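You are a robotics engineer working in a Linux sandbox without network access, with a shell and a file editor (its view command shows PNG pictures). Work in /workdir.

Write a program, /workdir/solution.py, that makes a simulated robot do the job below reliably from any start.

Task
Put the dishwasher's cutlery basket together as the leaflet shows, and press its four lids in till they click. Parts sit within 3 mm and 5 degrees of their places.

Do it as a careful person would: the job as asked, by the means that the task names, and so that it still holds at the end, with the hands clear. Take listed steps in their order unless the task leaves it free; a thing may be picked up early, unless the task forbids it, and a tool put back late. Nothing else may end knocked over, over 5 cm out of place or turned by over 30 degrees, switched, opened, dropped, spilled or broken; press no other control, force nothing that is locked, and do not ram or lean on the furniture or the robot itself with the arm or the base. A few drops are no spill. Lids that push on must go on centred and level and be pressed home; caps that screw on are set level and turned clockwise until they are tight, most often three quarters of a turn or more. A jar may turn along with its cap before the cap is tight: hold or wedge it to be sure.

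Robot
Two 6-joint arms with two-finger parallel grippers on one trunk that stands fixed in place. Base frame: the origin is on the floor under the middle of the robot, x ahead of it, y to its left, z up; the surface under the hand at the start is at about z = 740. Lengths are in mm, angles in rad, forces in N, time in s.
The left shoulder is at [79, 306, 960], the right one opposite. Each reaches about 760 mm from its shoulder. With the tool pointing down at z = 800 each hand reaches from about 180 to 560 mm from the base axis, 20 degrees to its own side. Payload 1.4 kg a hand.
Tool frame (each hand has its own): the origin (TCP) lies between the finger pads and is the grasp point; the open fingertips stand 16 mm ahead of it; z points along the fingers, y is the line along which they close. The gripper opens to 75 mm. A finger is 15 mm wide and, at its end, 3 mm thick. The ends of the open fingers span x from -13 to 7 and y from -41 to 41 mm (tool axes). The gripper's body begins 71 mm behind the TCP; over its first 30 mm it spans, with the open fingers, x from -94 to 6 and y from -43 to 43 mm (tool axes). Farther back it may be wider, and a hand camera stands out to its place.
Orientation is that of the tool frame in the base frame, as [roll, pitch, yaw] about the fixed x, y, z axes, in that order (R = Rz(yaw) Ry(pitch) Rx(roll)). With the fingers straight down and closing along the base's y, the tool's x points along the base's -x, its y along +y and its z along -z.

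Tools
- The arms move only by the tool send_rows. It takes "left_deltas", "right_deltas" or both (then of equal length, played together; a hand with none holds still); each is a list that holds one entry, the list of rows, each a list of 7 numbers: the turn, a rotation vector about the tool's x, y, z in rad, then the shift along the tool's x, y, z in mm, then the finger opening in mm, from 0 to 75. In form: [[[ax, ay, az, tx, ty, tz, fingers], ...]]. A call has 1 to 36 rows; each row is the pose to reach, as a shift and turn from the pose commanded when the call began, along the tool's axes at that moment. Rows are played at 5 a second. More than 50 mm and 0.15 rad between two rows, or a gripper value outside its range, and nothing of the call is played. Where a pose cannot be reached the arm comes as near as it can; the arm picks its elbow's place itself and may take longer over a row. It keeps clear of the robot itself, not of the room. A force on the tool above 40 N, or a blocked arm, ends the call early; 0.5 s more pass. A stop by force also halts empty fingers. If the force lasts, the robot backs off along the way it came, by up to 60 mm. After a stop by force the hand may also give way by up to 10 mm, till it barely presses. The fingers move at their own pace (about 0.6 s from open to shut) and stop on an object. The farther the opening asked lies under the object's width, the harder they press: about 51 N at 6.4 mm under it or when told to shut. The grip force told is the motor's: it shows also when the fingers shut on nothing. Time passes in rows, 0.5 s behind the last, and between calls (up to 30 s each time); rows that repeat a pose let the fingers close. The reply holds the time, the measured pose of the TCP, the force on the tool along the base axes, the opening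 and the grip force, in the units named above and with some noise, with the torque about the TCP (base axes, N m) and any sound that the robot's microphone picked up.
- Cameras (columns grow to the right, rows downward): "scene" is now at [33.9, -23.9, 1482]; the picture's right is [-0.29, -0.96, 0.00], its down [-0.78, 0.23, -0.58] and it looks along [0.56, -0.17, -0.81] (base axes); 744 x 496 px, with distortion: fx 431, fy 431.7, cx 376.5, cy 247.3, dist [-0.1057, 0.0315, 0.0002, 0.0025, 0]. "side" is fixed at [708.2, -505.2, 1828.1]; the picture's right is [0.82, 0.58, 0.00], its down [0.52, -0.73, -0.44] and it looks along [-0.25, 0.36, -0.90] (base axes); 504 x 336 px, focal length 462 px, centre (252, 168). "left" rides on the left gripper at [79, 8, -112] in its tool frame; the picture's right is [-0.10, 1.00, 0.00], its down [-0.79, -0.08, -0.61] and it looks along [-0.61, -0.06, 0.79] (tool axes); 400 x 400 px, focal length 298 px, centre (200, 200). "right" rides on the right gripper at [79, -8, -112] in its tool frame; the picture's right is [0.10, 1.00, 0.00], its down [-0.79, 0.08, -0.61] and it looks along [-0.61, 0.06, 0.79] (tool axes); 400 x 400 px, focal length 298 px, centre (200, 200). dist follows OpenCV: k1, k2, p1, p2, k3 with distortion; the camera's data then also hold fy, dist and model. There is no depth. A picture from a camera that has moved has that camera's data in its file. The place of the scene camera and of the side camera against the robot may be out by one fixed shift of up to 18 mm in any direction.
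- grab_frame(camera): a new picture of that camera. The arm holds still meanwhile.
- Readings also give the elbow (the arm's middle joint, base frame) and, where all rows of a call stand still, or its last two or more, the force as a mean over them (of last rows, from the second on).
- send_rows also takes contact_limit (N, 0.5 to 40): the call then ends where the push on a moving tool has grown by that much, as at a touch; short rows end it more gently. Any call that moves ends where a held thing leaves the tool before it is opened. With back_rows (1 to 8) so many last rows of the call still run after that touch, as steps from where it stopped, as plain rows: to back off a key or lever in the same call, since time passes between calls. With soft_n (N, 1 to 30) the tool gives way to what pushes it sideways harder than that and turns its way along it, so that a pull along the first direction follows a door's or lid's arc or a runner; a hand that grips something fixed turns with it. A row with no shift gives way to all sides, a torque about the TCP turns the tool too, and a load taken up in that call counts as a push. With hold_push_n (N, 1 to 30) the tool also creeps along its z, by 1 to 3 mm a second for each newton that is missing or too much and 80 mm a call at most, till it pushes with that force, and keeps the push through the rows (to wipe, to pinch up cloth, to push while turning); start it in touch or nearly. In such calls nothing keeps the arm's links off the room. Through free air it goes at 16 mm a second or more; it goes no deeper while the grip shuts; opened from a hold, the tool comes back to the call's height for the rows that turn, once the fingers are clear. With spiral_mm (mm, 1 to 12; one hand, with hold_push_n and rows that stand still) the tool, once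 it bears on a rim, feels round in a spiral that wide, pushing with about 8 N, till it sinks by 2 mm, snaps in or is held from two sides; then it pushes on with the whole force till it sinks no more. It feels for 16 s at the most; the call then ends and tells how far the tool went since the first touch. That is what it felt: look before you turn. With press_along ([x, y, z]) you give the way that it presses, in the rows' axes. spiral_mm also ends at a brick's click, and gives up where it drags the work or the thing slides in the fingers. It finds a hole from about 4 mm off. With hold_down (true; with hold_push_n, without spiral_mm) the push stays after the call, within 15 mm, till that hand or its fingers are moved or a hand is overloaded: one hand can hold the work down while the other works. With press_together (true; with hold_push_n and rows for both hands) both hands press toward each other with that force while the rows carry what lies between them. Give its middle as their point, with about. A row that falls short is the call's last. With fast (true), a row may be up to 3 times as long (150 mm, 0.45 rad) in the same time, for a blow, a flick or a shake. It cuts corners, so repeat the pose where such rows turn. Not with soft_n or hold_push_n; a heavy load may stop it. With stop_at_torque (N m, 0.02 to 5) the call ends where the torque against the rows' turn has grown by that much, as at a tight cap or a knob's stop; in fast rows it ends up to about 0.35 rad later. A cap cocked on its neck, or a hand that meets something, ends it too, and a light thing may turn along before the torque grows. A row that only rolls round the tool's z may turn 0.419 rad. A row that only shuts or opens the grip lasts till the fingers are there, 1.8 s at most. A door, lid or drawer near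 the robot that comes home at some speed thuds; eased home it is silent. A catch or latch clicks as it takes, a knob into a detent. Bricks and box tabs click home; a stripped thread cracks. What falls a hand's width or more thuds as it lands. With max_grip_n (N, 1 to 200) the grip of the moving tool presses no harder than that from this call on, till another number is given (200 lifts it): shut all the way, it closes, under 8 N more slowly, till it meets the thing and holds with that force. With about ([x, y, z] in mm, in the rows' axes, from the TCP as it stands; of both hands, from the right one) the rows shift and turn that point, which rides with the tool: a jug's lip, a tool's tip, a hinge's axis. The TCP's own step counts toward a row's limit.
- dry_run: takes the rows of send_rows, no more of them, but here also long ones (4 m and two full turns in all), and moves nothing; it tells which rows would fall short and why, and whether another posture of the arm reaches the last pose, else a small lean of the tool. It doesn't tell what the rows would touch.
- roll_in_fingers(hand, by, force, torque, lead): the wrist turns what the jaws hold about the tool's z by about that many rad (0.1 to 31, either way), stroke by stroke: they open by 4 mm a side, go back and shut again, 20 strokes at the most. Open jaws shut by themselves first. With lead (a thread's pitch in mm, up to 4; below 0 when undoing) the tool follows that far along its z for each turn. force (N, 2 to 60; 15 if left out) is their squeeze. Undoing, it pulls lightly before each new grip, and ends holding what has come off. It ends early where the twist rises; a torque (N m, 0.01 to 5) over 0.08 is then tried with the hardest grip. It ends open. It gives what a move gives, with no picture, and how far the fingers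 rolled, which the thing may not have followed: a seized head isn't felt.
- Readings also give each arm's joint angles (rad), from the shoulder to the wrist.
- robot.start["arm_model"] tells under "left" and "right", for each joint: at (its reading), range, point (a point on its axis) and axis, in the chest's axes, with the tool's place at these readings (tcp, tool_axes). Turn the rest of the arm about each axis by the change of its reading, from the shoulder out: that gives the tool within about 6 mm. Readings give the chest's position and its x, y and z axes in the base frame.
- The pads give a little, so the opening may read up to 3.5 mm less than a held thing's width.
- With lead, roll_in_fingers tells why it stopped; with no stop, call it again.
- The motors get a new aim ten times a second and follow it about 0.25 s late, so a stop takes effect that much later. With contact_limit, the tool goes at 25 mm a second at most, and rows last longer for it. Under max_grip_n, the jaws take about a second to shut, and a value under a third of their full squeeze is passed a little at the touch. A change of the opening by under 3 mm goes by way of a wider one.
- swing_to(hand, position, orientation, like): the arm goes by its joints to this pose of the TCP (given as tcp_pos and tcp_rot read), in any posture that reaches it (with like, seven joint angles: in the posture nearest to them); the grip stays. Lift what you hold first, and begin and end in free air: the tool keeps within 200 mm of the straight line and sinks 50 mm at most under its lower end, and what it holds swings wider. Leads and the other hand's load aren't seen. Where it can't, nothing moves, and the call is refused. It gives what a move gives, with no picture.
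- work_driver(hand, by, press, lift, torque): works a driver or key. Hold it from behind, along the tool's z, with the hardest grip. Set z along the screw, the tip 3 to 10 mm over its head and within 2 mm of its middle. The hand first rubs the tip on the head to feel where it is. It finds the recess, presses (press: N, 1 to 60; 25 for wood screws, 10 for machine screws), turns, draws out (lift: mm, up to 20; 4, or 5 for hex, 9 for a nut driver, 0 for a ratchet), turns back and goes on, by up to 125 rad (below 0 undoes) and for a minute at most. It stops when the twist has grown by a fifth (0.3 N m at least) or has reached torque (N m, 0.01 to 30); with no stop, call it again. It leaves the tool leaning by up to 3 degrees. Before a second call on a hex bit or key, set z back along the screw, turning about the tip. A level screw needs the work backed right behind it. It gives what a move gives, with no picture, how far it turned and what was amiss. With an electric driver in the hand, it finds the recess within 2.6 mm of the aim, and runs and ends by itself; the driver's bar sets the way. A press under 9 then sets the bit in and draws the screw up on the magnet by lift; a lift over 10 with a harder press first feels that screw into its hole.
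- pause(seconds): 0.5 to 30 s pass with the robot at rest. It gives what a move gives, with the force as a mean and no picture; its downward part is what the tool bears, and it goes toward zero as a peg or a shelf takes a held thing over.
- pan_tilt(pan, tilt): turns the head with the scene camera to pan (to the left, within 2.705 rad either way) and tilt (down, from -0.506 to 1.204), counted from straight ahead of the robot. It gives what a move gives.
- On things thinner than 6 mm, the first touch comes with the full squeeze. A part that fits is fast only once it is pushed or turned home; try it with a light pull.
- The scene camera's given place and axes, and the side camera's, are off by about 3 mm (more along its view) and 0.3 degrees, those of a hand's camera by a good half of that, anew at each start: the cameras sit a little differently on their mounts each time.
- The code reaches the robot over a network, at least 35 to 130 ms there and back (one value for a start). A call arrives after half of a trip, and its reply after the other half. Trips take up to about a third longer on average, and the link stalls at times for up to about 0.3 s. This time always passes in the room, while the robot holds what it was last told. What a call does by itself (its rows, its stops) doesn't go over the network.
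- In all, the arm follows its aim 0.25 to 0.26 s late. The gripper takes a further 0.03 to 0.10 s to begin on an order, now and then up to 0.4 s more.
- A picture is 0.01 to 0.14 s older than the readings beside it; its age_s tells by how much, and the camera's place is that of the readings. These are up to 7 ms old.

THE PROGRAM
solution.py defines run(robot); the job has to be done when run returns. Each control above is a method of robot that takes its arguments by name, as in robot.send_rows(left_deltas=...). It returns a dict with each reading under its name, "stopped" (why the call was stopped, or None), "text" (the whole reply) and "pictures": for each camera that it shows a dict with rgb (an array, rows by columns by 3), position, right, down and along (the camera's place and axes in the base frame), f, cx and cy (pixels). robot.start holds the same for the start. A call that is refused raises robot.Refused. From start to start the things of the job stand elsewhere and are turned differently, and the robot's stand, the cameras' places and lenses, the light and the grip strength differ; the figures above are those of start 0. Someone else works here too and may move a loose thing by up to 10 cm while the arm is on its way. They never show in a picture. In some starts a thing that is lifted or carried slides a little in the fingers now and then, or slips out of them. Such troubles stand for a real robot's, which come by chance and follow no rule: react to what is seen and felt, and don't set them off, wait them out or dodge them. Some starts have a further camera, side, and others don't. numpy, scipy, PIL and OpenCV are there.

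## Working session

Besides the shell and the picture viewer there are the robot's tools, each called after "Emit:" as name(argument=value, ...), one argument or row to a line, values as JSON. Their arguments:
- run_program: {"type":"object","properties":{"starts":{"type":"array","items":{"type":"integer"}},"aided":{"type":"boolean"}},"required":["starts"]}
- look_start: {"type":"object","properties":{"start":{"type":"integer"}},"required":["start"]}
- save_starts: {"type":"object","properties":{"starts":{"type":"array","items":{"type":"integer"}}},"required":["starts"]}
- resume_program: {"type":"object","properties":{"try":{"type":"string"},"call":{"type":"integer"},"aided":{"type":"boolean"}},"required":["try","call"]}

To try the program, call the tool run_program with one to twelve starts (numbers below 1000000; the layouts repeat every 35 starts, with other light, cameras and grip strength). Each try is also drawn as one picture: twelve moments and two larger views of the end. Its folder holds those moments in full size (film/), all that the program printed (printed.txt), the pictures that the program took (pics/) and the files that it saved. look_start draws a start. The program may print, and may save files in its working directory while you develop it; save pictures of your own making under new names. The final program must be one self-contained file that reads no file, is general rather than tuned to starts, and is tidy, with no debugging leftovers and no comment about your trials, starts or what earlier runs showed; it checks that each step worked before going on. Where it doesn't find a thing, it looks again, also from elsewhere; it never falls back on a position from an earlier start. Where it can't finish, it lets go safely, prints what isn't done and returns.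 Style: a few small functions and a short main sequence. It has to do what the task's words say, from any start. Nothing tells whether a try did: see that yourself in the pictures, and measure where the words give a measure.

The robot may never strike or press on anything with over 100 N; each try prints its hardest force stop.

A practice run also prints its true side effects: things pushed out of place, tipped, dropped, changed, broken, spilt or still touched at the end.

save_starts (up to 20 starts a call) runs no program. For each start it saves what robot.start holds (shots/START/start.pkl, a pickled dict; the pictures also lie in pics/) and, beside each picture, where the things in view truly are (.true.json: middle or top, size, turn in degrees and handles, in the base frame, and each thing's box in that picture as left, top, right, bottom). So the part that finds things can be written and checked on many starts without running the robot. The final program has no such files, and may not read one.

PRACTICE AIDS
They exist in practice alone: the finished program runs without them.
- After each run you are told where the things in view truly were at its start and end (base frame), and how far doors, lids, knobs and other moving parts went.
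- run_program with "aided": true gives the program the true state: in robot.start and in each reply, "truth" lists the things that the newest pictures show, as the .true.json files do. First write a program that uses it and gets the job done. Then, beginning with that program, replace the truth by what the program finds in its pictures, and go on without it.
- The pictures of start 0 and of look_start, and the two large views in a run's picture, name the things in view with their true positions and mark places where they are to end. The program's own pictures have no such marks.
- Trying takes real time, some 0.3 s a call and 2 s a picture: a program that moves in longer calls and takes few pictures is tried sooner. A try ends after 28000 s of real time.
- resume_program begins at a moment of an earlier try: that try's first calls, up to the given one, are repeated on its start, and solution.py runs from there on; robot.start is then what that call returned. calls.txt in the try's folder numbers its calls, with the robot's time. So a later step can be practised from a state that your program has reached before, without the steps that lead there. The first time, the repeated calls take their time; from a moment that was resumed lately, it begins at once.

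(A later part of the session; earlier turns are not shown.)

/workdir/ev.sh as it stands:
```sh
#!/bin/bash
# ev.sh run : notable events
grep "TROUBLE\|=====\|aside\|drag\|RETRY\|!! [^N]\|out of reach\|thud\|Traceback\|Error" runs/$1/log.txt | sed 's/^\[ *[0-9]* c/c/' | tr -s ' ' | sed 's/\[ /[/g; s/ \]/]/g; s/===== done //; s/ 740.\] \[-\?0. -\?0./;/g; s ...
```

Emit:
run_program(
  starts=[1061,1062,1063,1064,1065,1066,1067,1068,1069,1070,1071,1072],
)

```text
start 1061: the program ran to its end; ended at 570 s after 325 calls; force stops 0; side effects: none; picture: runs/042_start1061/film.png
truly, at the start (base frame, mm): dishwasher cutlery basket middle [401.0, -50.0, 787.0], turned -91.0 degrees; basket divider middle [374.0, 184.0, 787.0], turned 13.0 degrees; basket divider middle [384.0, 145.0, 787.0], turned 13.0 degrees; basket divider middle [393.0, 107.0, 787.0], turned 13.0 degrees; basket handle middle [458.0, -286.0, 813.0], turned -1.0 degrees; slotted basket lid middle [237.0, 199.0, 751.0], turned -175.0 degrees; slotted basket lid middle [248.0, 34.0, 751.0], turned 4.0 degrees; slotted basket lid middle [259.0, -68.0, 751.0], turned -5.0 degrees; slotted basket lid middle [221.0, -239.0, 751.0], turned 66.0 degrees; handle stand middle [458.0, -286.0, 751.0], turned -1.0 degrees; divider stand middle [384.0, 145.0, 751.0], turned 13.0 degrees; spacer ring middle [400.0, 253.0, 744.0], turned -90.0 degrees; bamboo linen tray middle [400.0, -505.0, 762.0], turned -90.0 degrees; track shoe middle [460.0, 253.0, 746.0], turned -90.0 degrees; spacer ring middle [400.0, 311.0, 744.0], turned -90.0 degrees; toothed window arm middle [223.0, 330.0, 746.0], turned -88.0 degrees
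truly, at the end (base frame, mm): dishwasher cutlery basket middle [397.0, -50.0, 787.0], turned -91.0 degrees; basket divider middle [396.0, -99.0, 785.0], turned -1.0 degrees; basket divider middle [397.0, -49.0, 785.0], turned -1.0 degrees; basket divider middle [399.0, -1.0, 785.0], turned -1.0 degrees; basket handle middle [397.0, -50.0, 811.0], turned 89.0 degrees; slotted basket lid middle [371.0, 2.0, 838.0], turned -91.0 degrees; slotted basket lid middle [423.0, -102.0, 838.0], turned -91.0 degrees; slotted basket lid middle [425.0, 1.0, 838.0], turned 89.0 degrees; slotted basket lid middle [369.0, -101.0, 838.0], turned -91.0 degrees; gear cover middle [228.0, 501.0, 752.0], turned -90.0 degrees; toothed window arm middle [223.0, 330.0, 746.0], turned -88.0 degrees; toothed window arm middle [307.0, 330.0, 746.0], turned -93.0 degrees; bronze foot bearing middle [325.0, 456.0, 746.0], turned -90.0 degrees; thumb nut middle [325.0, 516.0, 747.0], turned -90.0 degrees; bamboo linen tray middle [400.0, -505.0, 762.0], turned -90.0 degrees; spacer ring middle [400.0, 311.0, 744.0], turned -90.0 degrees
trouble: the lid is not where it was
the basket is put together
681 s

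start 1062: the program ran to its end; ended at 508 s after 293 calls; force stops 0; side effects: none; picture: runs/042_start1062/film.png
truly, at the start (base frame, mm): dishwasher cutlery basket middle [526.0, -115.0, 787.0], turned -94.0 degrees; basket divider middle [454.0, 109.0, 787.0], turned 1.0 degrees; basket divider middle [455.0, 69.0, 787.0], turned 1.0 degrees; basket divider middle [455.0, 29.0, 787.0], turned 1.0 degrees; basket handle middle [469.0, -289.0, 813.0], turned 6.0 degrees; slotted basket lid middle [333.0, 177.0, 751.0], turned -47.0 degrees; slotted basket lid middle [273.0, 31.0, 751.0], turned 134.0 degrees; slotted basket lid middle [289.0, -100.0, 751.0], turned 37.0 degrees; slotted basket lid middle [321.0, -201.0, 751.0], turned 178.0 degrees; gear cover middle [278.0, 501.0, 752.0], turned -90.0 degrees; toothed window arm middle [274.0, 330.0, 746.0], turned -88.0 degrees; bronze foot bearing middle [375.0, 456.0, 746.0], turned -90.0 degrees; toothed window arm middle [358.0, 330.0, 746.0], turned -93.0 degrees; thumb nut middle [375.0, 516.0, 747.0], turned -90.0 degrees; handle stand middle [469.0, -289.0, 751.0], turned 6.0 degrees; spacer ring middle [450.0, 311.0, 744.0], turned -90.0 degrees
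truly, at the end (base frame, mm): dishwasher cutlery basket middle [481.0, -129.0, 787.0], turned -87.0 degrees; basket divider middle [483.0, -178.0, 785.0], turned 3.0 degrees; basket divider middle [481.0, -129.0, 785.0], turned 3.0 degrees; basket divider middle [479.0, -80.0, 785.0], turned 3.0 degrees; basket handle middle [482.0, -129.0, 811.0], turned 93.0 degrees; slotted basket lid middle [457.0, -181.0, 838.0], turned -88.0 degrees; slotted basket lid middle [452.0, -79.0, 838.0], turned -87.0 degrees; slotted basket lid middle [506.0, -76.0, 838.0], turned -87.0 degrees; slotted basket lid middle [510.0, -179.0, 838.0], turned 93.0 degrees; toothed window arm middle [274.0, 330.0, 746.0], turned -88.0 degrees; gear cover middle [278.0, 501.0, 752.0], turned -90.0 degrees; toothed window arm middle [358.0, 330.0, 746.0], turned -93.0 degrees; bronze foot bearing middle [375.0, 456.0, 746.0], turned -90.0 degrees; thumb nut middle [375.0, 516.0, 747.0], turned -90.0 degrees; bamboo linen tray middle [450.0, -505.0, 762.0], turned -90.0 degrees; spacer ring middle [450.0, 311.0, 744.0], turned -90.0 degrees
the basket is put together
643 s

start 1063: the program ran to its end; ended at 594 s after 344 calls; force stops 0; side effects: none; picture: runs/042_start1063/film.png
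truly, at the start (base frame, mm): dishwasher cutlery basket middle [469.0, 32.0, 787.0], turned 179.0 degrees; basket divider middle [449.0, 292.0, 787.0], turned 5.0 degrees; basket divider middle [453.0, 252.0, 787.0], turned 5.0 degrees; basket divider middle [456.0, 213.0, 787.0], turned 5.0 degrees; basket handle middle [478.0, -86.0, 813.0], turned -8.0 degrees; slotted basket lid middle [317.0, 280.0, 751.0], turned -74.0 degrees; slotted basket lid middle [286.0, 120.0, 751.0], turned 75.0 degrees; slotted basket lid middle [275.0, -42.0, 751.0], turned -81.0 degrees; slotted basket lid middle [341.0, -198.0, 751.0], turned 168.0 degrees; divider stand middle [453.0, 252.0, 751.0], turned 5.0 degrees; handle stand middle [478.0, -86.0, 751.0], turned -8.0 degrees; spacer ring middle [450.0, 353.0, 744.0], turned -90.0 degrees; track shoe middle [510.0, 353.0, 746.0], turned -90.0 degrees; spacer ring middle [450.0, 411.0, 744.0], turned -90.0 degrees; toothed window arm middle [357.0, 430.0, 746.0], turned -93.0 degrees; toothed window arm middle [273.0, 430.0, 746.0], turned -88.0 degrees
truly, at the end (base frame, mm): dishwasher cutlery basket middle [433.0, 72.0, 787.0], turned -178.0 degrees; basket divider middle [384.0, 71.0, 785.0], turned -88.0 degrees; basket divider middle [433.0, 72.0, 785.0], turned -88.0 degrees; basket divider middle [482.0, 74.0, 785.0], turned -88.0 degrees; basket handle middle [433.0, 72.0, 811.0], turned 2.0 degrees; slotted basket lid middle [381.0, 98.0, 838.0], turned 2.0 degrees; slotted basket lid middle [382.0, 44.0, 838.0], turned -178.0 degrees; slotted basket lid middle [485.0, 47.0, 838.0], turned 1.0 degrees; slotted basket lid middle [484.0, 101.0, 838.0], turned -178.0 degrees; toothed window arm middle [273.0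, 430.0, 746.0], turned -88.0 degrees; toothed window arm middle [357.0, 430.0, 746.0], turned -93.0 degrees; gear cover middle [278.0, 601.0, 752.0], turned -90.0 degrees; bamboo linen tray middle [450.0, -405.0, 762.0], turned -90.0 degrees; bronze foot bearing middle [375.0, 556.0, 746.0], turned -90.0 degrees; spacer ring middle [450.0, 411.0, 744.0], turned -90.0 degrees; spacer ring middle [450.0, 353.0, 744.0], turned -90.0 degrees
the basket is put together
721 s

start 1064: the program ran to its end; ended at 593 s after 346 calls; force stops 0; side effects: none; picture: runs/042_start1064/film.png
truly, at the start (base frame, mm): dishwasher cutlery basket middle [509.0, -99.0, 787.0], turned -2.0 degrees; basket divider middle [517.0, 250.0, 787.0], turned 5.0 degrees; basket divider middle [520.0, 210.0, 787.0], turned 5.0 degrees; basket divider middle [523.0, 170.0, 787.0], turned 5.0 degrees; basket handle middle [467.0, -199.0, 813.0], turned -2.0 degrees; slotted basket lid middle [385.0, 227.0, 751.0], turned -151.0 degrees; slotted basket lid middle [356.0, 55.0, 751.0], turned 50.0 degrees; slotted basket lid middle [301.0, -115.0, 751.0], turned 88.0 degrees; slotted basket lid middle [523.0, 62.0, 751.0], turned -177.0 degrees; toothed window arm middle [323.0, 380.0, 746.0], turned -88.0 degrees; gear cover middle [328.0, 551.0, 752.0], turned -90.0 degrees; toothed window arm middle [407.0, 380.0, 746.0], turned -93.0 degrees; bronze foot bearing middle [425.0, 506.0, 746.0], turned -90.0 degrees; handle stand middle [467.0, -199.0, 751.0], turned -2.0 degrees; thumb nut middle [425.0, 566.0, 747.0], turned -90.0 degrees; spacer ring middle [500.0, 361.0, 744.0], turned -90.0 degrees
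truly, at the end (base frame, mm): dishwasher cutlery basket middle [401.0, -69.0, 787.0], turned -2.0 degrees; basket divider middle [352.0, -68.0, 785.0], turned -92.0 degrees; basket divider middle [401.0, -69.0, 785.0], turned -92.0 degrees; basket divider middle [450.0, -70.0, 785.0], turned -92.0 degrees; basket handle middle [401.0, -69.0, 811.0], turned -2.0 degrees; slotted basket lid middle [351.0, -40.0, 838.0], turned 178.0 degrees; slotted basket lid middle [349.0, -94.0, 838.0], turned -1.0 degrees; slotted basket lid middle [452.0, -97.0, 838.0], turned 178.0 degrees; slotted basket lid middle [454.0, -44.0, 838.0], turned 178.0 degrees; toothed window arm middle [323.0, 380.0, 746.0], turned -88.0 degrees; toothed window arm middle [407.0, 380.0, 746.0], turned -93.0 degrees; gear cover middle [328.0, 551.0, 752.0], turned -90.0 degrees; bronze foot bearing middle [425.0, 506.0, 746.0], turned -90.0 degrees; thumb nut middle [425.0, 566.0, 747.0], turned -90.0 degrees; spacer ring middle [500.0, 361.0, 744.0], turned -90.0 degrees; bamboo linen tray middle [500.0, -455.0, 762.0], turned -90.0 degrees
the basket is put together
722 s

start 1065: the program ran to its end; ended at 604 s after 333 calls; force stops 0; side effects: none; picture: runs/042_start1065/film.png
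truly, at the start (base frame, mm): dishwasher cutlery basket middle [525.0, -52.0, 787.0], turned 68.0 degrees; basket divider middle [494.0, 234.0, 787.0], turned 23.0 degrees; basket divider middle [509.0, 197.0, 787.0], turned 23.0 degrees; basket divider middle [524.0, 160.0, 787.0], turned 23.0 degrees; basket handle middle [394.0, -233.0, 813.0], turned 15.0 degrees; slotted basket lid middle [332.0, 210.0, 751.0], turned 150.0 degrees; slotted basket lid middle [357.0, 92.0, 751.0], turned 122.0 degrees; slotted basket lid middle [341.0, -38.0, 751.0], turned -59.0 degrees; slotted basket lid middle [242.0, -156.0, 751.0], turned 98.0 degrees; toothed window arm middle [273.0, 380.0, 746.0], turned -88.0 degrees; gear cover middle [278.0, 551.0, 752.0], turned -90.0 degrees; toothed window arm middle [357.0, 380.0, 746.0], turned -93.0 degrees; bronze foot bearing middle [375.0, 506.0, 746.0], turned -90.0 degrees; handle stand middle [394.0, -233.0, 751.0], turned 15.0 degrees; thumb nut middle [375.0, 566.0, 747.0], turned -90.0 degrees; spacer ring middle [450.0, 361.0, 744.0], turned -90.0 degrees
truly, at the end (base frame, mm): dishwasher cutlery basket middle [468.0, -23.0, 787.0], turned 75.0 degrees; basket divider middle [455.0, -71.0, 785.0], turned -15.0 degrees; basket divider middle [481.0, 25.0, 785.0], turned -15.0 degrees; basket divider middle [468.0, -23.0, 785.0], turned -15.0 degrees; basket handle middle [467.0, -23.0, 811.0], turned 75.0 degrees; slotted basket lid middle [507.0, 20.0, 838.0], turned 75.0 degrees; slotted basket lid middle [480.0, -80.0, 838.0], turned 75.0 degrees; slotted basket lid middle [456.0, 34.0, 838.0], turned -105.0 degrees; slotted basket lid middle [428.0, -66.0, 838.0], turned -106.0 degrees; toothed window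 arm middle [273.0, 380.0, 746.0], turned -88.0 degrees; toothed window arm middle [357.0, 380.0, 746.0], turned -93.0 degrees; gear cover middle [278.0, 551.0, 752.0], turned -90.0 degrees; bronze foot bearing middle [375.0, 506.0, 746.0], turned -90.0 degrees; thumb nut middle [375.0, 566.0, 747.0], turned -90.0 degrees; spacer ring middle [450.0, 361.0, 744.0], turned -90.0 degrees; bamboo linen tray middle [450.0, -455.0, 762.0], turned -90.0 degrees
trouble: the basket is not where it was
the basket is put together
725 s

start 1066: the program ran to its end; ended at 548 s after 326 calls; force stops 0; side effects: none; picture: runs/042_start1066/film.png
truly, at the start (base frame, mm): dishwasher cutlery basket middle [481.0, 3.0, 787.0], turned -104.0 degrees; basket divider middle [470.0, 283.0, 787.0], turned 1.0 degrees; basket divider middle [470.0, 243.0, 787.0], turned 1.0 degrees; basket divider middle [471.0, 203.0, 787.0], turned 1.0 degrees; basket handle middle [469.0, -194.0, 813.0], turned 12.0 degrees; slotted basket lid middle [265.0, 289.0, 751.0], turned 127.0 degrees; slotted basket lid middle [324.0, 160.0, 751.0], turned -75.0 degrees; slotted basket lid middle [272.0, 12.0, 751.0], turned 133.0 degrees; slotted basket lid middle [310.0, -100.0, 751.0], turned 155.0 degrees; toothed window arm middle [274.0, 430.0, 746.0], turned -88.0 degrees; gear cover middle [278.0, 601.0, 752.0], turned -90.0 degrees; toothed window arm middle [358.0, 430.0, 746.0], turned -93.0 degrees; handle stand middle [469.0, -194.0, 751.0], turned 12.0 degrees; bronze foot bearing middle [375.0, 556.0, 746.0], turned -90.0 degrees; thumb nut middle [375.0, 616.0, 747.0], turned -90.0 degrees; spacer ring middle [450.0, 411.0, 744.0], turned -90.0 degrees
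truly, at the end (base frame, mm): dishwasher cutlery basket middle [477.0, 3.0, 787.0], turned -104.0 degrees; basket divider middle [489.0, 50.0, 785.0], turned -14.0 degrees; basket divider middle [477.0, 3.0, 785.0], turned -14.0 degrees; basket divider middle [465.0, -45.0, 785.0], turned -14.0 degrees; basket handle middle [477.0, 2.0, 811.0], turned 76.0 degrees; slotted basket lid middle [439.0, -41.0, 838.0], turned -105.0 degrees; slotted basket lid middle [464.0, 59.0, 838.0], turned -103.0 degrees; slotted basket lid middle [516.0, 46.0, 838.0], turned -104.0 degrees; slotted basket lid middle [491.0, -54.0, 838.0], turned 76.0 degrees; toothed window arm middle [274.0, 430.0, 746.0], turned -88.0 degrees; toothed window arm middle [358.0, 430.0, 746.0], turned -93.0 degrees; bamboo linen tray middle [450.0, -405.0, 762.0], turned -90.0 degrees; gear cover middle [278.0, 601.0, 752.0], turned -90.0 degrees; spacer ring middle [450.0, 411.0, 744.0], turned -90.0 degrees; bronze foot bearing middle [375.0, 556.0, 746.0], turned -90.0 degrees; spacer ring middle [450.0, 353.0, 744.0], turned -90.0 degrees
the basket is put together
685 s

start 1067: the program ran to its end; ended at 484 s after 290 calls; force stops 0; side effects: none; picture: runs/042_start1067/film.png
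truly, at the start (base frame, mm): dishwasher cutlery basket middle [422.0, 94.0, 787.0], turned -116.0 degrees; basket divider middle [476.0, 341.0, 787.0], turned 0.0 degrees; basket divider middle [476.0, 301.0, 787.0], turned 0.0 degrees; basket divider middle [476.0, 261.0, 787.0], turned 0.0 degrees; basket handle middle [537.0, -143.0, 813.0], turned -17.0 degrees; slotted basket lid middle [262.0, 243.0, 751.0], turned 107.0 degrees; slotted basket lid middle [356.0, 274.0, 751.0], turned -79.0 degrees; slotted basket lid middle [255.0, 53.0, 751.0], turned 19.0 degrees; slotted basket lid middle [323.0, -91.0, 751.0], turned 83.0 degrees; divider stand middle [476.0, 301.0, 751.0], turned 0.0 degrees; spacer ring middle [450.0, 403.0, 744.0], turned -90.0 degrees; track shoe middle [510.0, 403.0, 746.0], turned -90.0 degrees; handle stand middle [537.0, -143.0, 751.0], turned -17.0 degrees; spacer ring middle [450.0, 461.0, 744.0], turned -90.0 degrees; toothed window arm middle [357.0, 480.0, 746.0], turned -93.0 degrees; toothed window arm middle [273.0, 480.0, 746.0], turned -88.0 degrees
truly, at the end (base frame, mm): dishwasher cutlery basket middle [415.0, 90.0, 787.0], turned -116.0 degrees; basket divider middle [415.0, 91.0, 785.0], turned -26.0 degrees; basket divider middle [394.0, 46.0, 785.0], turned -25.0 degrees; basket divider middle [436.0, 135.0, 785.0], turned -26.0 degrees; basket handle middle [415.0, 90.0, 811.0], turned 64.0 degrees; slotted basket lid middle [369.0, 55.0, 838.0], turned -116.0 degrees; slotted basket lid middle [413.0, 148.0, 838.0], turned -115.0 degrees; slotted basket lid middle [462.0, 125.0, 838.0], turned 65.0 degrees; slotted basket lid middle [417.0, 32.0, 838.0], turned 64.0 degrees; toothed window arm middle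 [273.0, 480.0, 746.0], turned -88.0 degrees; toothed window arm middle [357.0, 480.0, 746.0], turned -93.0 degrees; spacer ring middle [450.0, 403.0, 744.0], turned -90.0 degrees; spacer ring middle [450.0, 461.0, 744.0], turned -90.0 degrees; bamboo linen tray middle [450.0, -355.0, 762.0], turned -90.0 degrees; divider stand middle [476.0, 301.0, 751.0], turned 1.0 degrees; bronze foot bearing middle [375.0, 606.0, 746.0], turned -90.0 degrees
the basket is put together
625 s

start 1068: the program ran to its end; ended at 531 s after 302 calls; force stops 0; side effects: none; picture: runs/042_start1068/film.png
truly, at the start (base frame, mm): dishwasher cutlery basket middle [491.0, -78.0, 787.0], turned 163.0 degrees; basket divider middle [489.0, 192.0, 787.0], turned -9.0 degrees; basket divider middle [483.0, 153.0, 787.0], turned -9.0 degrees; basket divider middle [476.0, 113.0, 787.0], turned -9.0 degrees; basket handle middle [405.0, -265.0, 813.0], turned 0.0 degrees; slotted basket lid middle [352.0, 168.0, 751.0], turned 159.0 degrees; slotted basket lid middle [263.0, -69.0, 751.0], turned -122.0 degrees; slotted basket lid middle [267.0, 58.0, 751.0], turned 103.0 degrees; slotted basket lid middle [314.0, -199.0, 751.0], turned -178.0 degrees; gear cover middle [278.0, 501.0, 752.0], turned -90.0 degrees; toothed window arm middle [274.0, 330.0, 746.0], turned -88.0 degrees; handle stand middle [405.0, -265.0, 751.0], turned 0.0 degrees; bronze foot bearing middle [375.0, 456.0, 746.0], turned -90.0 degrees; toothed window arm middle [358.0, 330.0, 746.0], turned -93.0 degrees; thumb nut middle [375.0, 516.0, 747.0], turned -90.0 degrees; spacer ring middle [450.0, 311.0, 744.0], turned -90.0 degrees
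truly, at the end (base frame, mm): dishwasher cutlery basket middle [433.0, -10.0, 787.0], turned 180.0 degrees; basket divider middle [384.0, -10.0, 785.0], turned -90.0 degrees; basket divider middle [433.0, -10.0, 785.0], turned -90.0 degrees; basket divider middle [483.0, -10.0, 785.0], turned -90.0 degrees; basket handle middle [433.0, -10.0, 811.0], turned 0.0 degrees; slotted basket lid middle [485.0, 16.0, 838.0], turned 180.0 degrees; slotted basket lid middle [382.0, 17.0, 838.0], turned 180.0 degrees; slotted basket lid middle [382.0, -37.0, 838.0], turned -180.0 degrees; slotted basket lid middle [485.0, -37.0, 838.0], turned 180.0 degrees; gear cover middle [278.0, 501.0, 752.0], turned -90.0 degrees; toothed window arm middle [274.0, 330.0, 746.0], turned -88.0 degrees; toothed window arm middle [358.0, 330.0, 746.0], turned -93.0 degrees; bronze foot bearing middle [375.0, 456.0, 746.0], turned -90.0 degrees; thumb nut middle [375.0, 516.0, 747.0], turned -90.0 degrees; handle stand middle [405.0, -265.0, 751.0], turned 0.0 degrees; bamboo linen tray middle [450.0, -505.0, 762.0], turned -90.0 degrees
the basket is put together
644 s

start 1069: the program ran to its end; ended at 603 s after 328 calls; force stops 0; side effects: none; picture: runs/042_start1069/film.png
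truly, at the start (base frame, mm): dishwasher cutlery basket middle [417.0, -144.0, 787.0], turned -178.0 degrees; basket divider middle [461.0, 181.0, 787.0], turned 28.0 degrees; basket divider middle [480.0, 146.0, 787.0], turned 28.0 degrees; basket divider middle [499.0, 111.0, 787.0], turned 28.0 degrees; basket handle middle [405.0, -282.0, 813.0], turned -6.0 degrees; slotted basket lid middle [326.0, 154.0, 751.0], turned -4.0 degrees; slotted basket lid middle [277.0, -5.0, 751.0], turned -128.0 degrees; slotted basket lid middle [240.0, -160.0, 751.0], turned 59.0 degrees; slotted basket lid middle [228.0, -269.0, 751.0], turned 18.0 degrees; toothed window arm middle [308.0, 330.0, 746.0], turned -93.0 degrees; bronze foot bearing middle [325.0, 456.0, 746.0], turned -90.0 degrees; handle stand middle [405.0, -282.0, 751.0], turned -6.0 degrees; toothed window arm middle [224.0, 330.0, 746.0], turned -88.0 degrees; gear cover middle [228.0, 501.0, 752.0], turned -90.0 degrees; thumb nut middle [325.0, 516.0, 747.0], turned -90.0 degrees; spacer ring middle [400.0, 311.0, 744.0], turned -90.0 degrees
truly, at the end (base frame, mm): dishwasher cutlery basket middle [396.0, -112.0, 787.0], turned -167.0 degrees; basket divider middle [443.0, -100.0, 785.0], turned -77.0 degrees; basket divider middle [348.0, -123.0, 785.0], turned -77.0 degrees; basket divider middle [395.0, -112.0, 785.0], turned -76.0 degrees; basket handle middle [396.0, -112.0, 811.0], turned 13.0 degrees; slotted basket lid middle [452.0, -126.0, 838.0], turned 13.0 degrees; slotted basket lid middle [440.0, -74.0, 838.0], turned -166.0 degrees; slotted basket lid middle [339.0, -98.0, 838.0], turned -167.0 degrees; slotted basket lid middle [352.0, -150.0, 838.0], turned 14.0 degrees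; toothed window arm middle [224.0, 330.0, 746.0], turned -88.0 degrees; gear cover middle [228.0, 501.0, 752.0], turned -90.0 degrees; toothed window arm middle [308.0, 330.0, 746.0], turned -93.0 degrees; bronze foot bearing middle [325.0, 456.0, 746.0], turned -90.0 degrees; thumb nut middle [325.0, 516.0, 747.0], turned -90.0 degrees; spacer ring middle [400.0, 311.0, 744.0], turned -90.0 degrees; bamboo linen tray middle [400.0, -505.0, 762.0], turned -90.0 degrees
trouble: the basket is not where it was
the basket is put together
736 s

start 1070: the program ran to its end; ended at 591 s after 371 calls; force stops 0; side effects: none; picture: runs/042_start1070/film.png
truly, at the start (base frame, mm): dishwasher cutlery basket middle [500.0, -83.0, 787.0], turned -43.0 degrees; basket divider middle [563.0, 188.0, 787.0], turned -9.0 degrees; basket divider middle [557.0, 148.0, 787.0], turned -9.0 degrees; basket divider middle [551.0, 109.0, 787.0], turned -9.0 degrees; basket handle middle [523.0, -280.0, 813.0], turned 6.0 degrees; slotted basket lid middle [433.0, 171.0, 751.0], turned -19.0 degrees; slotted basket lid middle [315.0, 90.0, 751.0], turned 2.0 degrees; slotted basket lid middle [311.0, -63.0, 751.0], turned 178.0 degrees; slotted basket lid middle [335.0, -200.0, 751.0], turned -74.0 degrees; gear cover middle [328.0, 501.0, 752.0], turned -90.0 degrees; toothed window arm middle [324.0, 330.0, 746.0], turned -88.0 degrees; bronze foot bearing middle [425.0, 456.0, 746.0], turned -90.0 degrees; toothed window arm middle [408.0, 330.0, 746.0], turned -93.0 degrees; thumb nut middle [425.0, 516.0, 747.0], turned -90.0 degrees; handle stand middle [523.0, -280.0, 751.0], turned 6.0 degrees; spacer ring middle [500.0, 311.0, 744.0], turned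 -90.0 degrees
truly, at the end (base frame, mm): dishwasher cutlery basket middle [419.0, -52.0, 787.0], turned -106.0 degrees; basket divider middle [432.0, -4.0, 785.0], turned -16.0 degrees; basket divider middle [419.0, -51.0, 785.0], turned -16.0 degrees; basket divider middle [406.0, -99.0, 785.0], turned -16.0 degrees; basket handle middle [420.0, -51.0, 811.0], turned 74.0 degrees; slotted basket lid middle [408.0, 5.0, 838.0], turned 75.0 degrees; slotted basket lid middle [459.0, -9.0, 838.0], turned 75.0 degrees; slotted basket lid middle [380.0, -94.0, 838.0], turned -106.0 degrees; slotted basket lid middle [431.0, -108.0, 838.0], turned -106.0 degrees; toothed window arm middle [324.0, 330.0, 746.0], turned -88.0 degrees; gear cover middle [328.0, 501.0, 752.0], turned -90.0 degrees; toothed window arm middle [408.0, 330.0, 746.0], turned -93.0 degrees; bronze foot bearing middle [425.0, 456.0, 746.0], turned -90.0 degrees; thumb nut middle [425.0, 516.0, 747.0], turned -90.0 degrees; spacer ring middle [500.0, 311.0, 744.0], turned -90.0 degrees; bamboo linen tray middle [500.0, -505.0, 762.0], turned -90.0 degrees
the basket is put together
687 s

start 1071: the program ran to its end; ended at 610 s after 367 calls; force stops 0; side effects: none; picture: runs/042_start1071/film.png
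truly, at the start (base frame, mm): dishwasher cutlery basket middle [557.0, 46.0, 787.0], turned -10.0 degrees; basket divider middle [507.0, 277.0, 787.0], turned 6.0 degrees; basket divider middle [511.0, 237.0, 787.0], turned 6.0 degrees; basket divider middle [515.0, 197.0, 787.0], turned 6.0 degrees; basket handle middle [564.0, -149.0, 813.0], turned 1.0 degrees; slotted basket lid middle [336.0, 189.0, 751.0], turned -71.0 degrees; slotted basket lid middle [381.0, 72.0, 751.0], turned 4.0 degrees; slotted basket lid middle [337.0, -23.0, 751.0], turned 171.0 degrees; slotted basket lid middle [368.0, -168.0, 751.0], turned 130.0 degrees; toothed window arm middle [323.0, 430.0, 746.0], turned -88.0 degrees; gear cover middle [328.0, 601.0, 752.0], turned -90.0 degrees; toothed window arm middle [407.0, 430.0, 746.0], turned -93.0 degrees; bronze foot bearing middle [425.0, 556.0, 746.0], turned -90.0 degrees; thumb nut middle [425.0, 616.0, 747.0], turned -90.0 degrees; spacer ring middle [500.0, 411.0, 744.0], turned -90.0 degrees; handle stand middle [564.0, -149.0, 751.0], turned 1.0 degrees
truly, at the end (base frame, mm): dishwasher cutlery basket middle [489.0, 62.0, 787.0], turned 31.0 degrees; basket divider middle [447.0, 37.0, 785.0], turned -59.0 degrees; basket divider middle [489.0, 62.0, 785.0], turned -59.0 degrees; basket divider middle [531.0, 88.0, 785.0], turned -59.0 degrees; basket handle middle [489.0, 62.0, 811.0], turned 31.0 degrees; slotted basket lid middle [459.0, 13.0, 838.0], turned -150.0 degrees; slotted basket lid middle [520.0, 112.0, 838.0], turned -149.0 degrees; slotted basket lid middle [547.0, 66.0, 838.0], turned -149.0 degrees; slotted basket lid middle [431.0, 59.0, 838.0], turned -150.0 degrees; toothed window arm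 middle [323.0, 430.0, 746.0], turned -88.0 degrees; toothed window arm middle [407.0, 430.0, 746.0], turned -93.0 degrees; gear cover middle [328.0, 601.0, 752.0], turned -90.0 degrees; bronze foot bearing middle [425.0, 556.0, 746.0], turned -90.0 degrees; spacer ring middle [500.0, 411.0, 744.0], turned -90.0 degrees; bamboo linen tray middle [500.0, -405.0, 762.0], turned -90.0 degrees; spacer ring middle [500.0, 353.0, 744.0], turned -90.0 degrees
the basket is put together
713 s

start 1072: the program ran to its end; ended at 579 s after 327 calls; force stops 0; side effects: none; picture: runs/042_start1072/film.png
truly, at the start (base frame, mm): dishwasher cutlery basket middle [444.0, 65.0, 787.0], turned -88.0 degrees; basket divider middle [376.0, 337.0, 787.0], turned 13.0 degrees; basket divider middle [384.0, 298.0, 787.0], turned 13.0 degrees; basket divider middle [393.0, 259.0, 787.0], turned 13.0 degrees; basket handle middle [410.0, -97.0, 813.0], turned 15.0 degrees; slotted basket lid middle [213.0, 196.0, 751.0], turned 97.0 degrees; slotted basket lid middle [316.0, 138.0, 751.0], turned 55.0 degrees; slotted basket lid middle [270.0, 8.0, 751.0], turned 142.0 degrees; slotted basket lid middle [233.0, -134.0, 751.0], turned -104.0 degrees; divider stand middle [384.0, 298.0, 751.0], turned 13.0 degrees; handle stand middle [410.0, -97.0, 751.0], turned 15.0 degrees; spacer ring middle [400.0, 403.0, 744.0], turned -90.0 degrees; track shoe middle [460.0, 403.0, 746.0], turned -90.0 degrees; spacer ring middle [400.0, 461.0, 744.0], turned -90.0 degrees; toothed window arm middle [308.0, 480.0, 746.0], turned -93.0 degrees; bamboo linen tray middle [400.0, -355.0, 762.0], turned -90.0 degrees
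truly, at the end (base frame, mm): dishwasher cutlery basket middle [440.0, 61.0, 787.0], turned -88.0 degrees; basket divider middle [439.0, 110.0, 785.0], turned 2.0 degrees; basket divider middle [440.0, 61.0, 785.0], turned 2.0 degrees; basket divider middle [442.0, 12.0, 785.0], turned 2.0 degrees; basket handle middle [440.0, 61.0, 811.0], turned 92.0 degrees; slotted basket lid middle [415.0, 9.0, 838.0], turned -88.0 degrees; slotted basket lid middle [466.0, 113.0, 838.0], turned 92.0 degrees; slotted basket lid middle [469.0, 10.0, 838.0], turned -88.0 degrees; slotted basket lid middle [412.0, 112.0, 838.0], turned 92.0 degrees; toothed window arm middle [224.0, 480.0, 746.0], turned -88.0 degrees; toothed window arm middle [308.0, 480.0, 746.0], turned -93.0 degrees; spacer ring middle [400.0, 403.0, 744.0], turned -90.0 degrees; divider stand middle [384.0, 299.0, 751.0], turned 13.0 degrees; spacer ring middle [400.0, 461.0, 744.0], turned -90.0 degrees; bamboo linen tray middle [400.0, -355.0, 762.0], turned -90.0 degrees; track shoe middle [460.0, 403.0, 746.0], turned -90.0 degrees
the basket is put together
712 s
```

Emit:
run_program(
  starts=[68,1051,1059],
)

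```text
start 68: the program ran to its end; ended at 680 s after 325 calls; force stops 0; side effects: none; picture: runs/043_start68/film.png
truly, at the start (base frame, mm): dishwasher cutlery basket middle [445.0, -48.0, 787.0], turned 62.0 degrees; basket divider middle [331.0, 235.0, 787.0], turned -17.0 degrees; basket divider middle [320.0, 196.0, 787.0], turned -17.0 degrees; basket divider middle [308.0, 158.0, 787.0], turned -17.0 degrees; basket handle middle [395.0, -230.0, 813.0], turned -9.0 degrees; slotted basket lid middle [205.0, 223.0, 751.0], turned 71.0 degrees; slotted basket lid middle [238.0, 33.0, 751.0], turned 162.0 degrees; slotted basket lid middle [233.0, -96.0, 751.0], turned 38.0 degrees; slotted basket lid middle [231.0, -214.0, 751.0], turned 36.0 degrees; handle stand middle [395.0, -230.0, 751.0], turned -9.0 degrees; divider stand middle [320.0, 196.0, 751.0], turned -17.0 degrees; bamboo linen tray middle [400.0, -455.0, 762.0], turned -90.0 degrees; spacer ring middle [400.0, 303.0, 744.0], turned -90.0 degrees; track shoe middle [460.0, 303.0, 746.0], turned -90.0 degrees; spacer ring middle [400.0, 361.0, 744.0], turned -90.0 degrees; toothed window arm middle [308.0, 380.0, 746.0], turned -93.0 degrees
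truly, at the end (base frame, mm): dishwasher cutlery basket middle [445.0, -48.0, 787.0], turned 62.0 degrees; basket divider middle [331.0, 235.0, 787.0], turned -17.0 degrees; basket divider middle [320.0, 196.0, 787.0], turned -17.0 degrees; basket divider middle [308.0, 158.0, 787.0], turned -17.0 degrees; basket handle middle [395.0, -230.0, 813.0], turned -9.0 degrees; slotted basket lid middle [205.0, 223.0, 751.0], turned 71.0 degrees; slotted basket lid middle [238.0, 33.0, 751.0], turned 162.0 degrees; slotted basket lid middle [233.0, -96.0, 751.0], turned 38.0 degrees; slotted basket lid middle [231.0, -214.0, 751.0], turned 36.0 degrees; toothed window arm middle [224.0, 380.0, 746.0], turned -88.0 degrees; toothed window arm middle [308.0, 380.0, 746.0], turned -93.0 degrees; gear cover middle [228.0, 551.0, 752.0], turned -90.0 degrees; spacer ring middle [400.0, 361.0, 744.0], turned -90.0 degrees; bamboo linen tray middle [400.0, -455.0, 762.0], turned -90.0 degrees; spacer ring middle [400.0, 303.0, 744.0], turned -90.0 degrees; thumb nut middle [325.0, 566.0, 747.0], turned -90.0 degrees
trouble: the lid was not found
trouble: the lid was not found
trouble: the lid was not found
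trouble: the lid was not found
trouble: the lid was not found
trouble: the lid was not found
trouble: the lid was not found
trouble: the lid was not found
trouble: the lid was not found
not put in: divider, divider, divider, handle, lid, lid, lid, lid
534 s

start 1051: the program ran to its end; ended at 622 s after 354 calls; force stops 0; side effects: none; picture: runs/043_start1051/film.png
truly, at the start (base frame, mm): dishwasher cutlery basket middle [430.0, -94.0, 787.0], turned 34.0 degrees; basket divider middle [415.0, 136.0, 787.0], turned 4.0 degrees; basket divider middle [418.0, 96.0, 787.0], turned 4.0 degrees; basket divider middle [421.0, 56.0, 787.0], turned 4.0 degrees; basket handle middle [438.0, -308.0, 813.0], turned 0.0 degrees; slotted basket lid middle [209.0, -135.0, 751.0], turned -16.0 degrees; slotted basket lid middle [231.0, 149.0, 751.0], turned -131.0 degrees; slotted basket lid middle [223.0, 34.0, 751.0], turned 98.0 degrees; slotted basket lid middle [274.0, -276.0, 751.0], turned -119.0 degrees; bronze foot bearing middle [325.0, 456.0, 746.0], turned -90.0 degrees; toothed window arm middle [308.0, 330.0, 746.0], turned -93.0 degrees; gear cover middle [228.0, 501.0, 752.0], turned -90.0 degrees; thumb nut middle [325.0, 516.0, 747.0], turned -90.0 degrees; toothed window arm middle [224.0, 330.0, 746.0], turned -88.0 degrees; handle stand middle [438.0, -308.0, 751.0], turned 0.0 degrees; spacer ring middle [400.0, 311.0, 744.0], turned -90.0 degrees
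truly, at the end (base frame, mm): dishwasher cutlery basket middle [429.0, -105.0, 787.0], turned -2.0 degrees; basket divider middle [380.0, -103.0, 785.0], turned -92.0 degrees; basket divider middle [429.0, -105.0, 785.0], turned 88.0 degrees; basket divider middle [479.0, -107.0, 785.0], turned 88.0 degrees; basket handle middle [430.0, -105.0, 811.0], turned -2.0 degrees; slotted basket lid middle [377.0, -130.0, 838.0], turned -2.0 degrees; slotted basket lid middle [482.0, -80.0, 838.0], turned 178.0 degrees; slotted basket lid middle [480.0, -134.0, 838.0], turned 178.0 degrees; slotted basket lid middle [379.0, -76.0, 838.0], turned -3.0 degrees; gear cover middle [228.0, 501.0, 752.0], turned -90.0 degrees; toothed window arm middle [224.0, 330.0, 746.0], turned -88.0 degrees; toothed window arm middle [308.0, 330.0, 746.0], turned -93.0 degrees; bronze foot bearing middle [325.0, 456.0, 746.0], turned -90.0 degrees; thumb nut middle [325.0, 516.0, 747.0], turned -90.0 degrees; bamboo linen tray middle [400.0, -505.0, 762.0], turned -90.0 degrees; spacer ring middle [400.0, 311.0, 744.0], turned -90.0 degrees
the basket is put together
570 s

start 1059: the program ran to its end; ended at 575 s after 346 calls; force stops 0; side effects: none; picture: runs/043_start1059/film.png
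truly, at the start (base frame, mm): dishwasher cutlery basket middle [543.0, -71.0, 787.0], turned -87.0 degrees; basket divider middle [467.0, 162.0, 787.0], turned -26.0 degrees; basket divider middle [450.0, 126.0, 787.0], turned -26.0 degrees; basket divider middle [432.0, 90.0, 787.0], turned -26.0 degrees; basket handle middle [496.0, -286.0, 813.0], turned 11.0 degrees; slotted basket lid middle [305.0, 134.0, 751.0], turned -35.0 degrees; slotted basket lid middle [407.0, -15.0, 751.0], turned 56.0 degrees; slotted basket lid middle [414.0, -180.0, 751.0], turned -100.0 degrees; slotted basket lid middle [321.0, -218.0, 751.0], turned 96.0 degrees; gear cover middle [328.0, 501.0, 752.0], turned -90.0 degrees; toothed window arm middle [324.0, 330.0, 746.0], turned -88.0 degrees; bronze foot bearing middle [425.0, 456.0, 746.0], turned -90.0 degrees; toothed window arm middle [408.0, 330.0, 746.0], turned -93.0 degrees; thumb nut middle [425.0, 516.0, 747.0], turned -90.0 degrees; spacer ring middle [500.0, 311.0, 744.0], turned -90.0 degrees; spacer ring middle [500.0, 253.0, 744.0], turned -90.0 degrees
truly, at the end (base frame, mm): dishwasher cutlery basket middle [444.0, -114.0, 787.0], turned -133.0 degrees; basket divider middle [444.0, -114.0, 785.0], turned -43.0 degrees; basket divider middle [478.0, -78.0, 785.0], turned -43.0 degrees; basket divider middle [411.0, -150.0, 785.0], turned -43.0 degrees; basket handle middle [444.0, -115.0, 811.0], turned 47.0 degrees; slotted basket lid middle [499.0, -95.0, 838.0], turned -133.0 degrees; slotted basket lid middle [460.0, -58.0, 838.0], turned 47.0 degrees; slotted basket lid middle [429.0, -170.0, 838.0], turned -132.0 degrees; slotted basket lid middle [390.0, -134.0, 838.0], turned -133.0 degrees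; toothed window arm middle [324.0, 330.0, 746.0], turned -88.0 degrees; gear cover middle [328.0, 501.0, 752.0], turned -90.0 degrees; toothed window arm middle [408.0, 330.0, 746.0], turned -93.0 degrees; thumb nut middle [425.0, 516.0, 747.0], turned -90.0 degrees; handle stand middle [496.0, -285.0, 751.0], turned 11.0 degrees; bamboo linen tray middle [500.0, -505.0, 762.0], turned -90.0 degrees; spacer ring middle [500.0, 311.0, 744.0], turned -90.0 degrees
the basket is put together
533 s
```

```bash
cd /workdir; for s in 68 1051 1059; do ./ev.sh 043_start$s 60; done
```

```text
c36] T lid was not found|c72] T lid was not found|c108] T lid was not found|c144] T lid was not found|c180] T lid was not found|c216] T lid was not found|c252] T lid was not found|c288] T lid was not found|c324] T lid was not found|
c18] drag right [425.3 -96.9; 33.6] -> [430. -100.; -0.] lid|c44] !! None ['left : row 19 (row 19: the arm would meet the|c67] divider 2|c102] divider 1|c140] divider 0|c177] handle 3|c195] aside [222.2 147.3; 180.] [222.4 147.5 741.4] [-0. -0.|c224] lid 7|c241] aside [222.2 37.3; 0.] [223.2 36.4 739.1] [-0.2 -0.1 0|c269] lid 6|c286] aside [262.2 -282.7; 30.] [262.9 -282.7 740.4] [0. -0.|c301] aside [222.2 -132.7; 0.] [221.9 -131.8 742.2] [0.2 0.2|c325] lid 4|c350] lid 5|
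c18] drag right [532.5 -85.5; -89.1] -> [460. -130.; -135.] |c32] aside [282.8 -92.; 90.] [282.6 -92.6 741.2] [0.1 0. 89.|c47] drag right [462.4 -126.6; -133.6] -> [445. -130.; -135.|c60] aside [302.8 -252.; -60.] [303.2 -252.3 739.7] [-0.2 -0|c108] divider 2|c144] divider 0|c178] divider 1|c216] handle 3|c246] lid 5|c274] lid 4|c301] lid 6|c317] aside [292.8 -52.; 90.] [293.2 -50.9 739.6] [-0. -0.4 |c342] lid 7|
```

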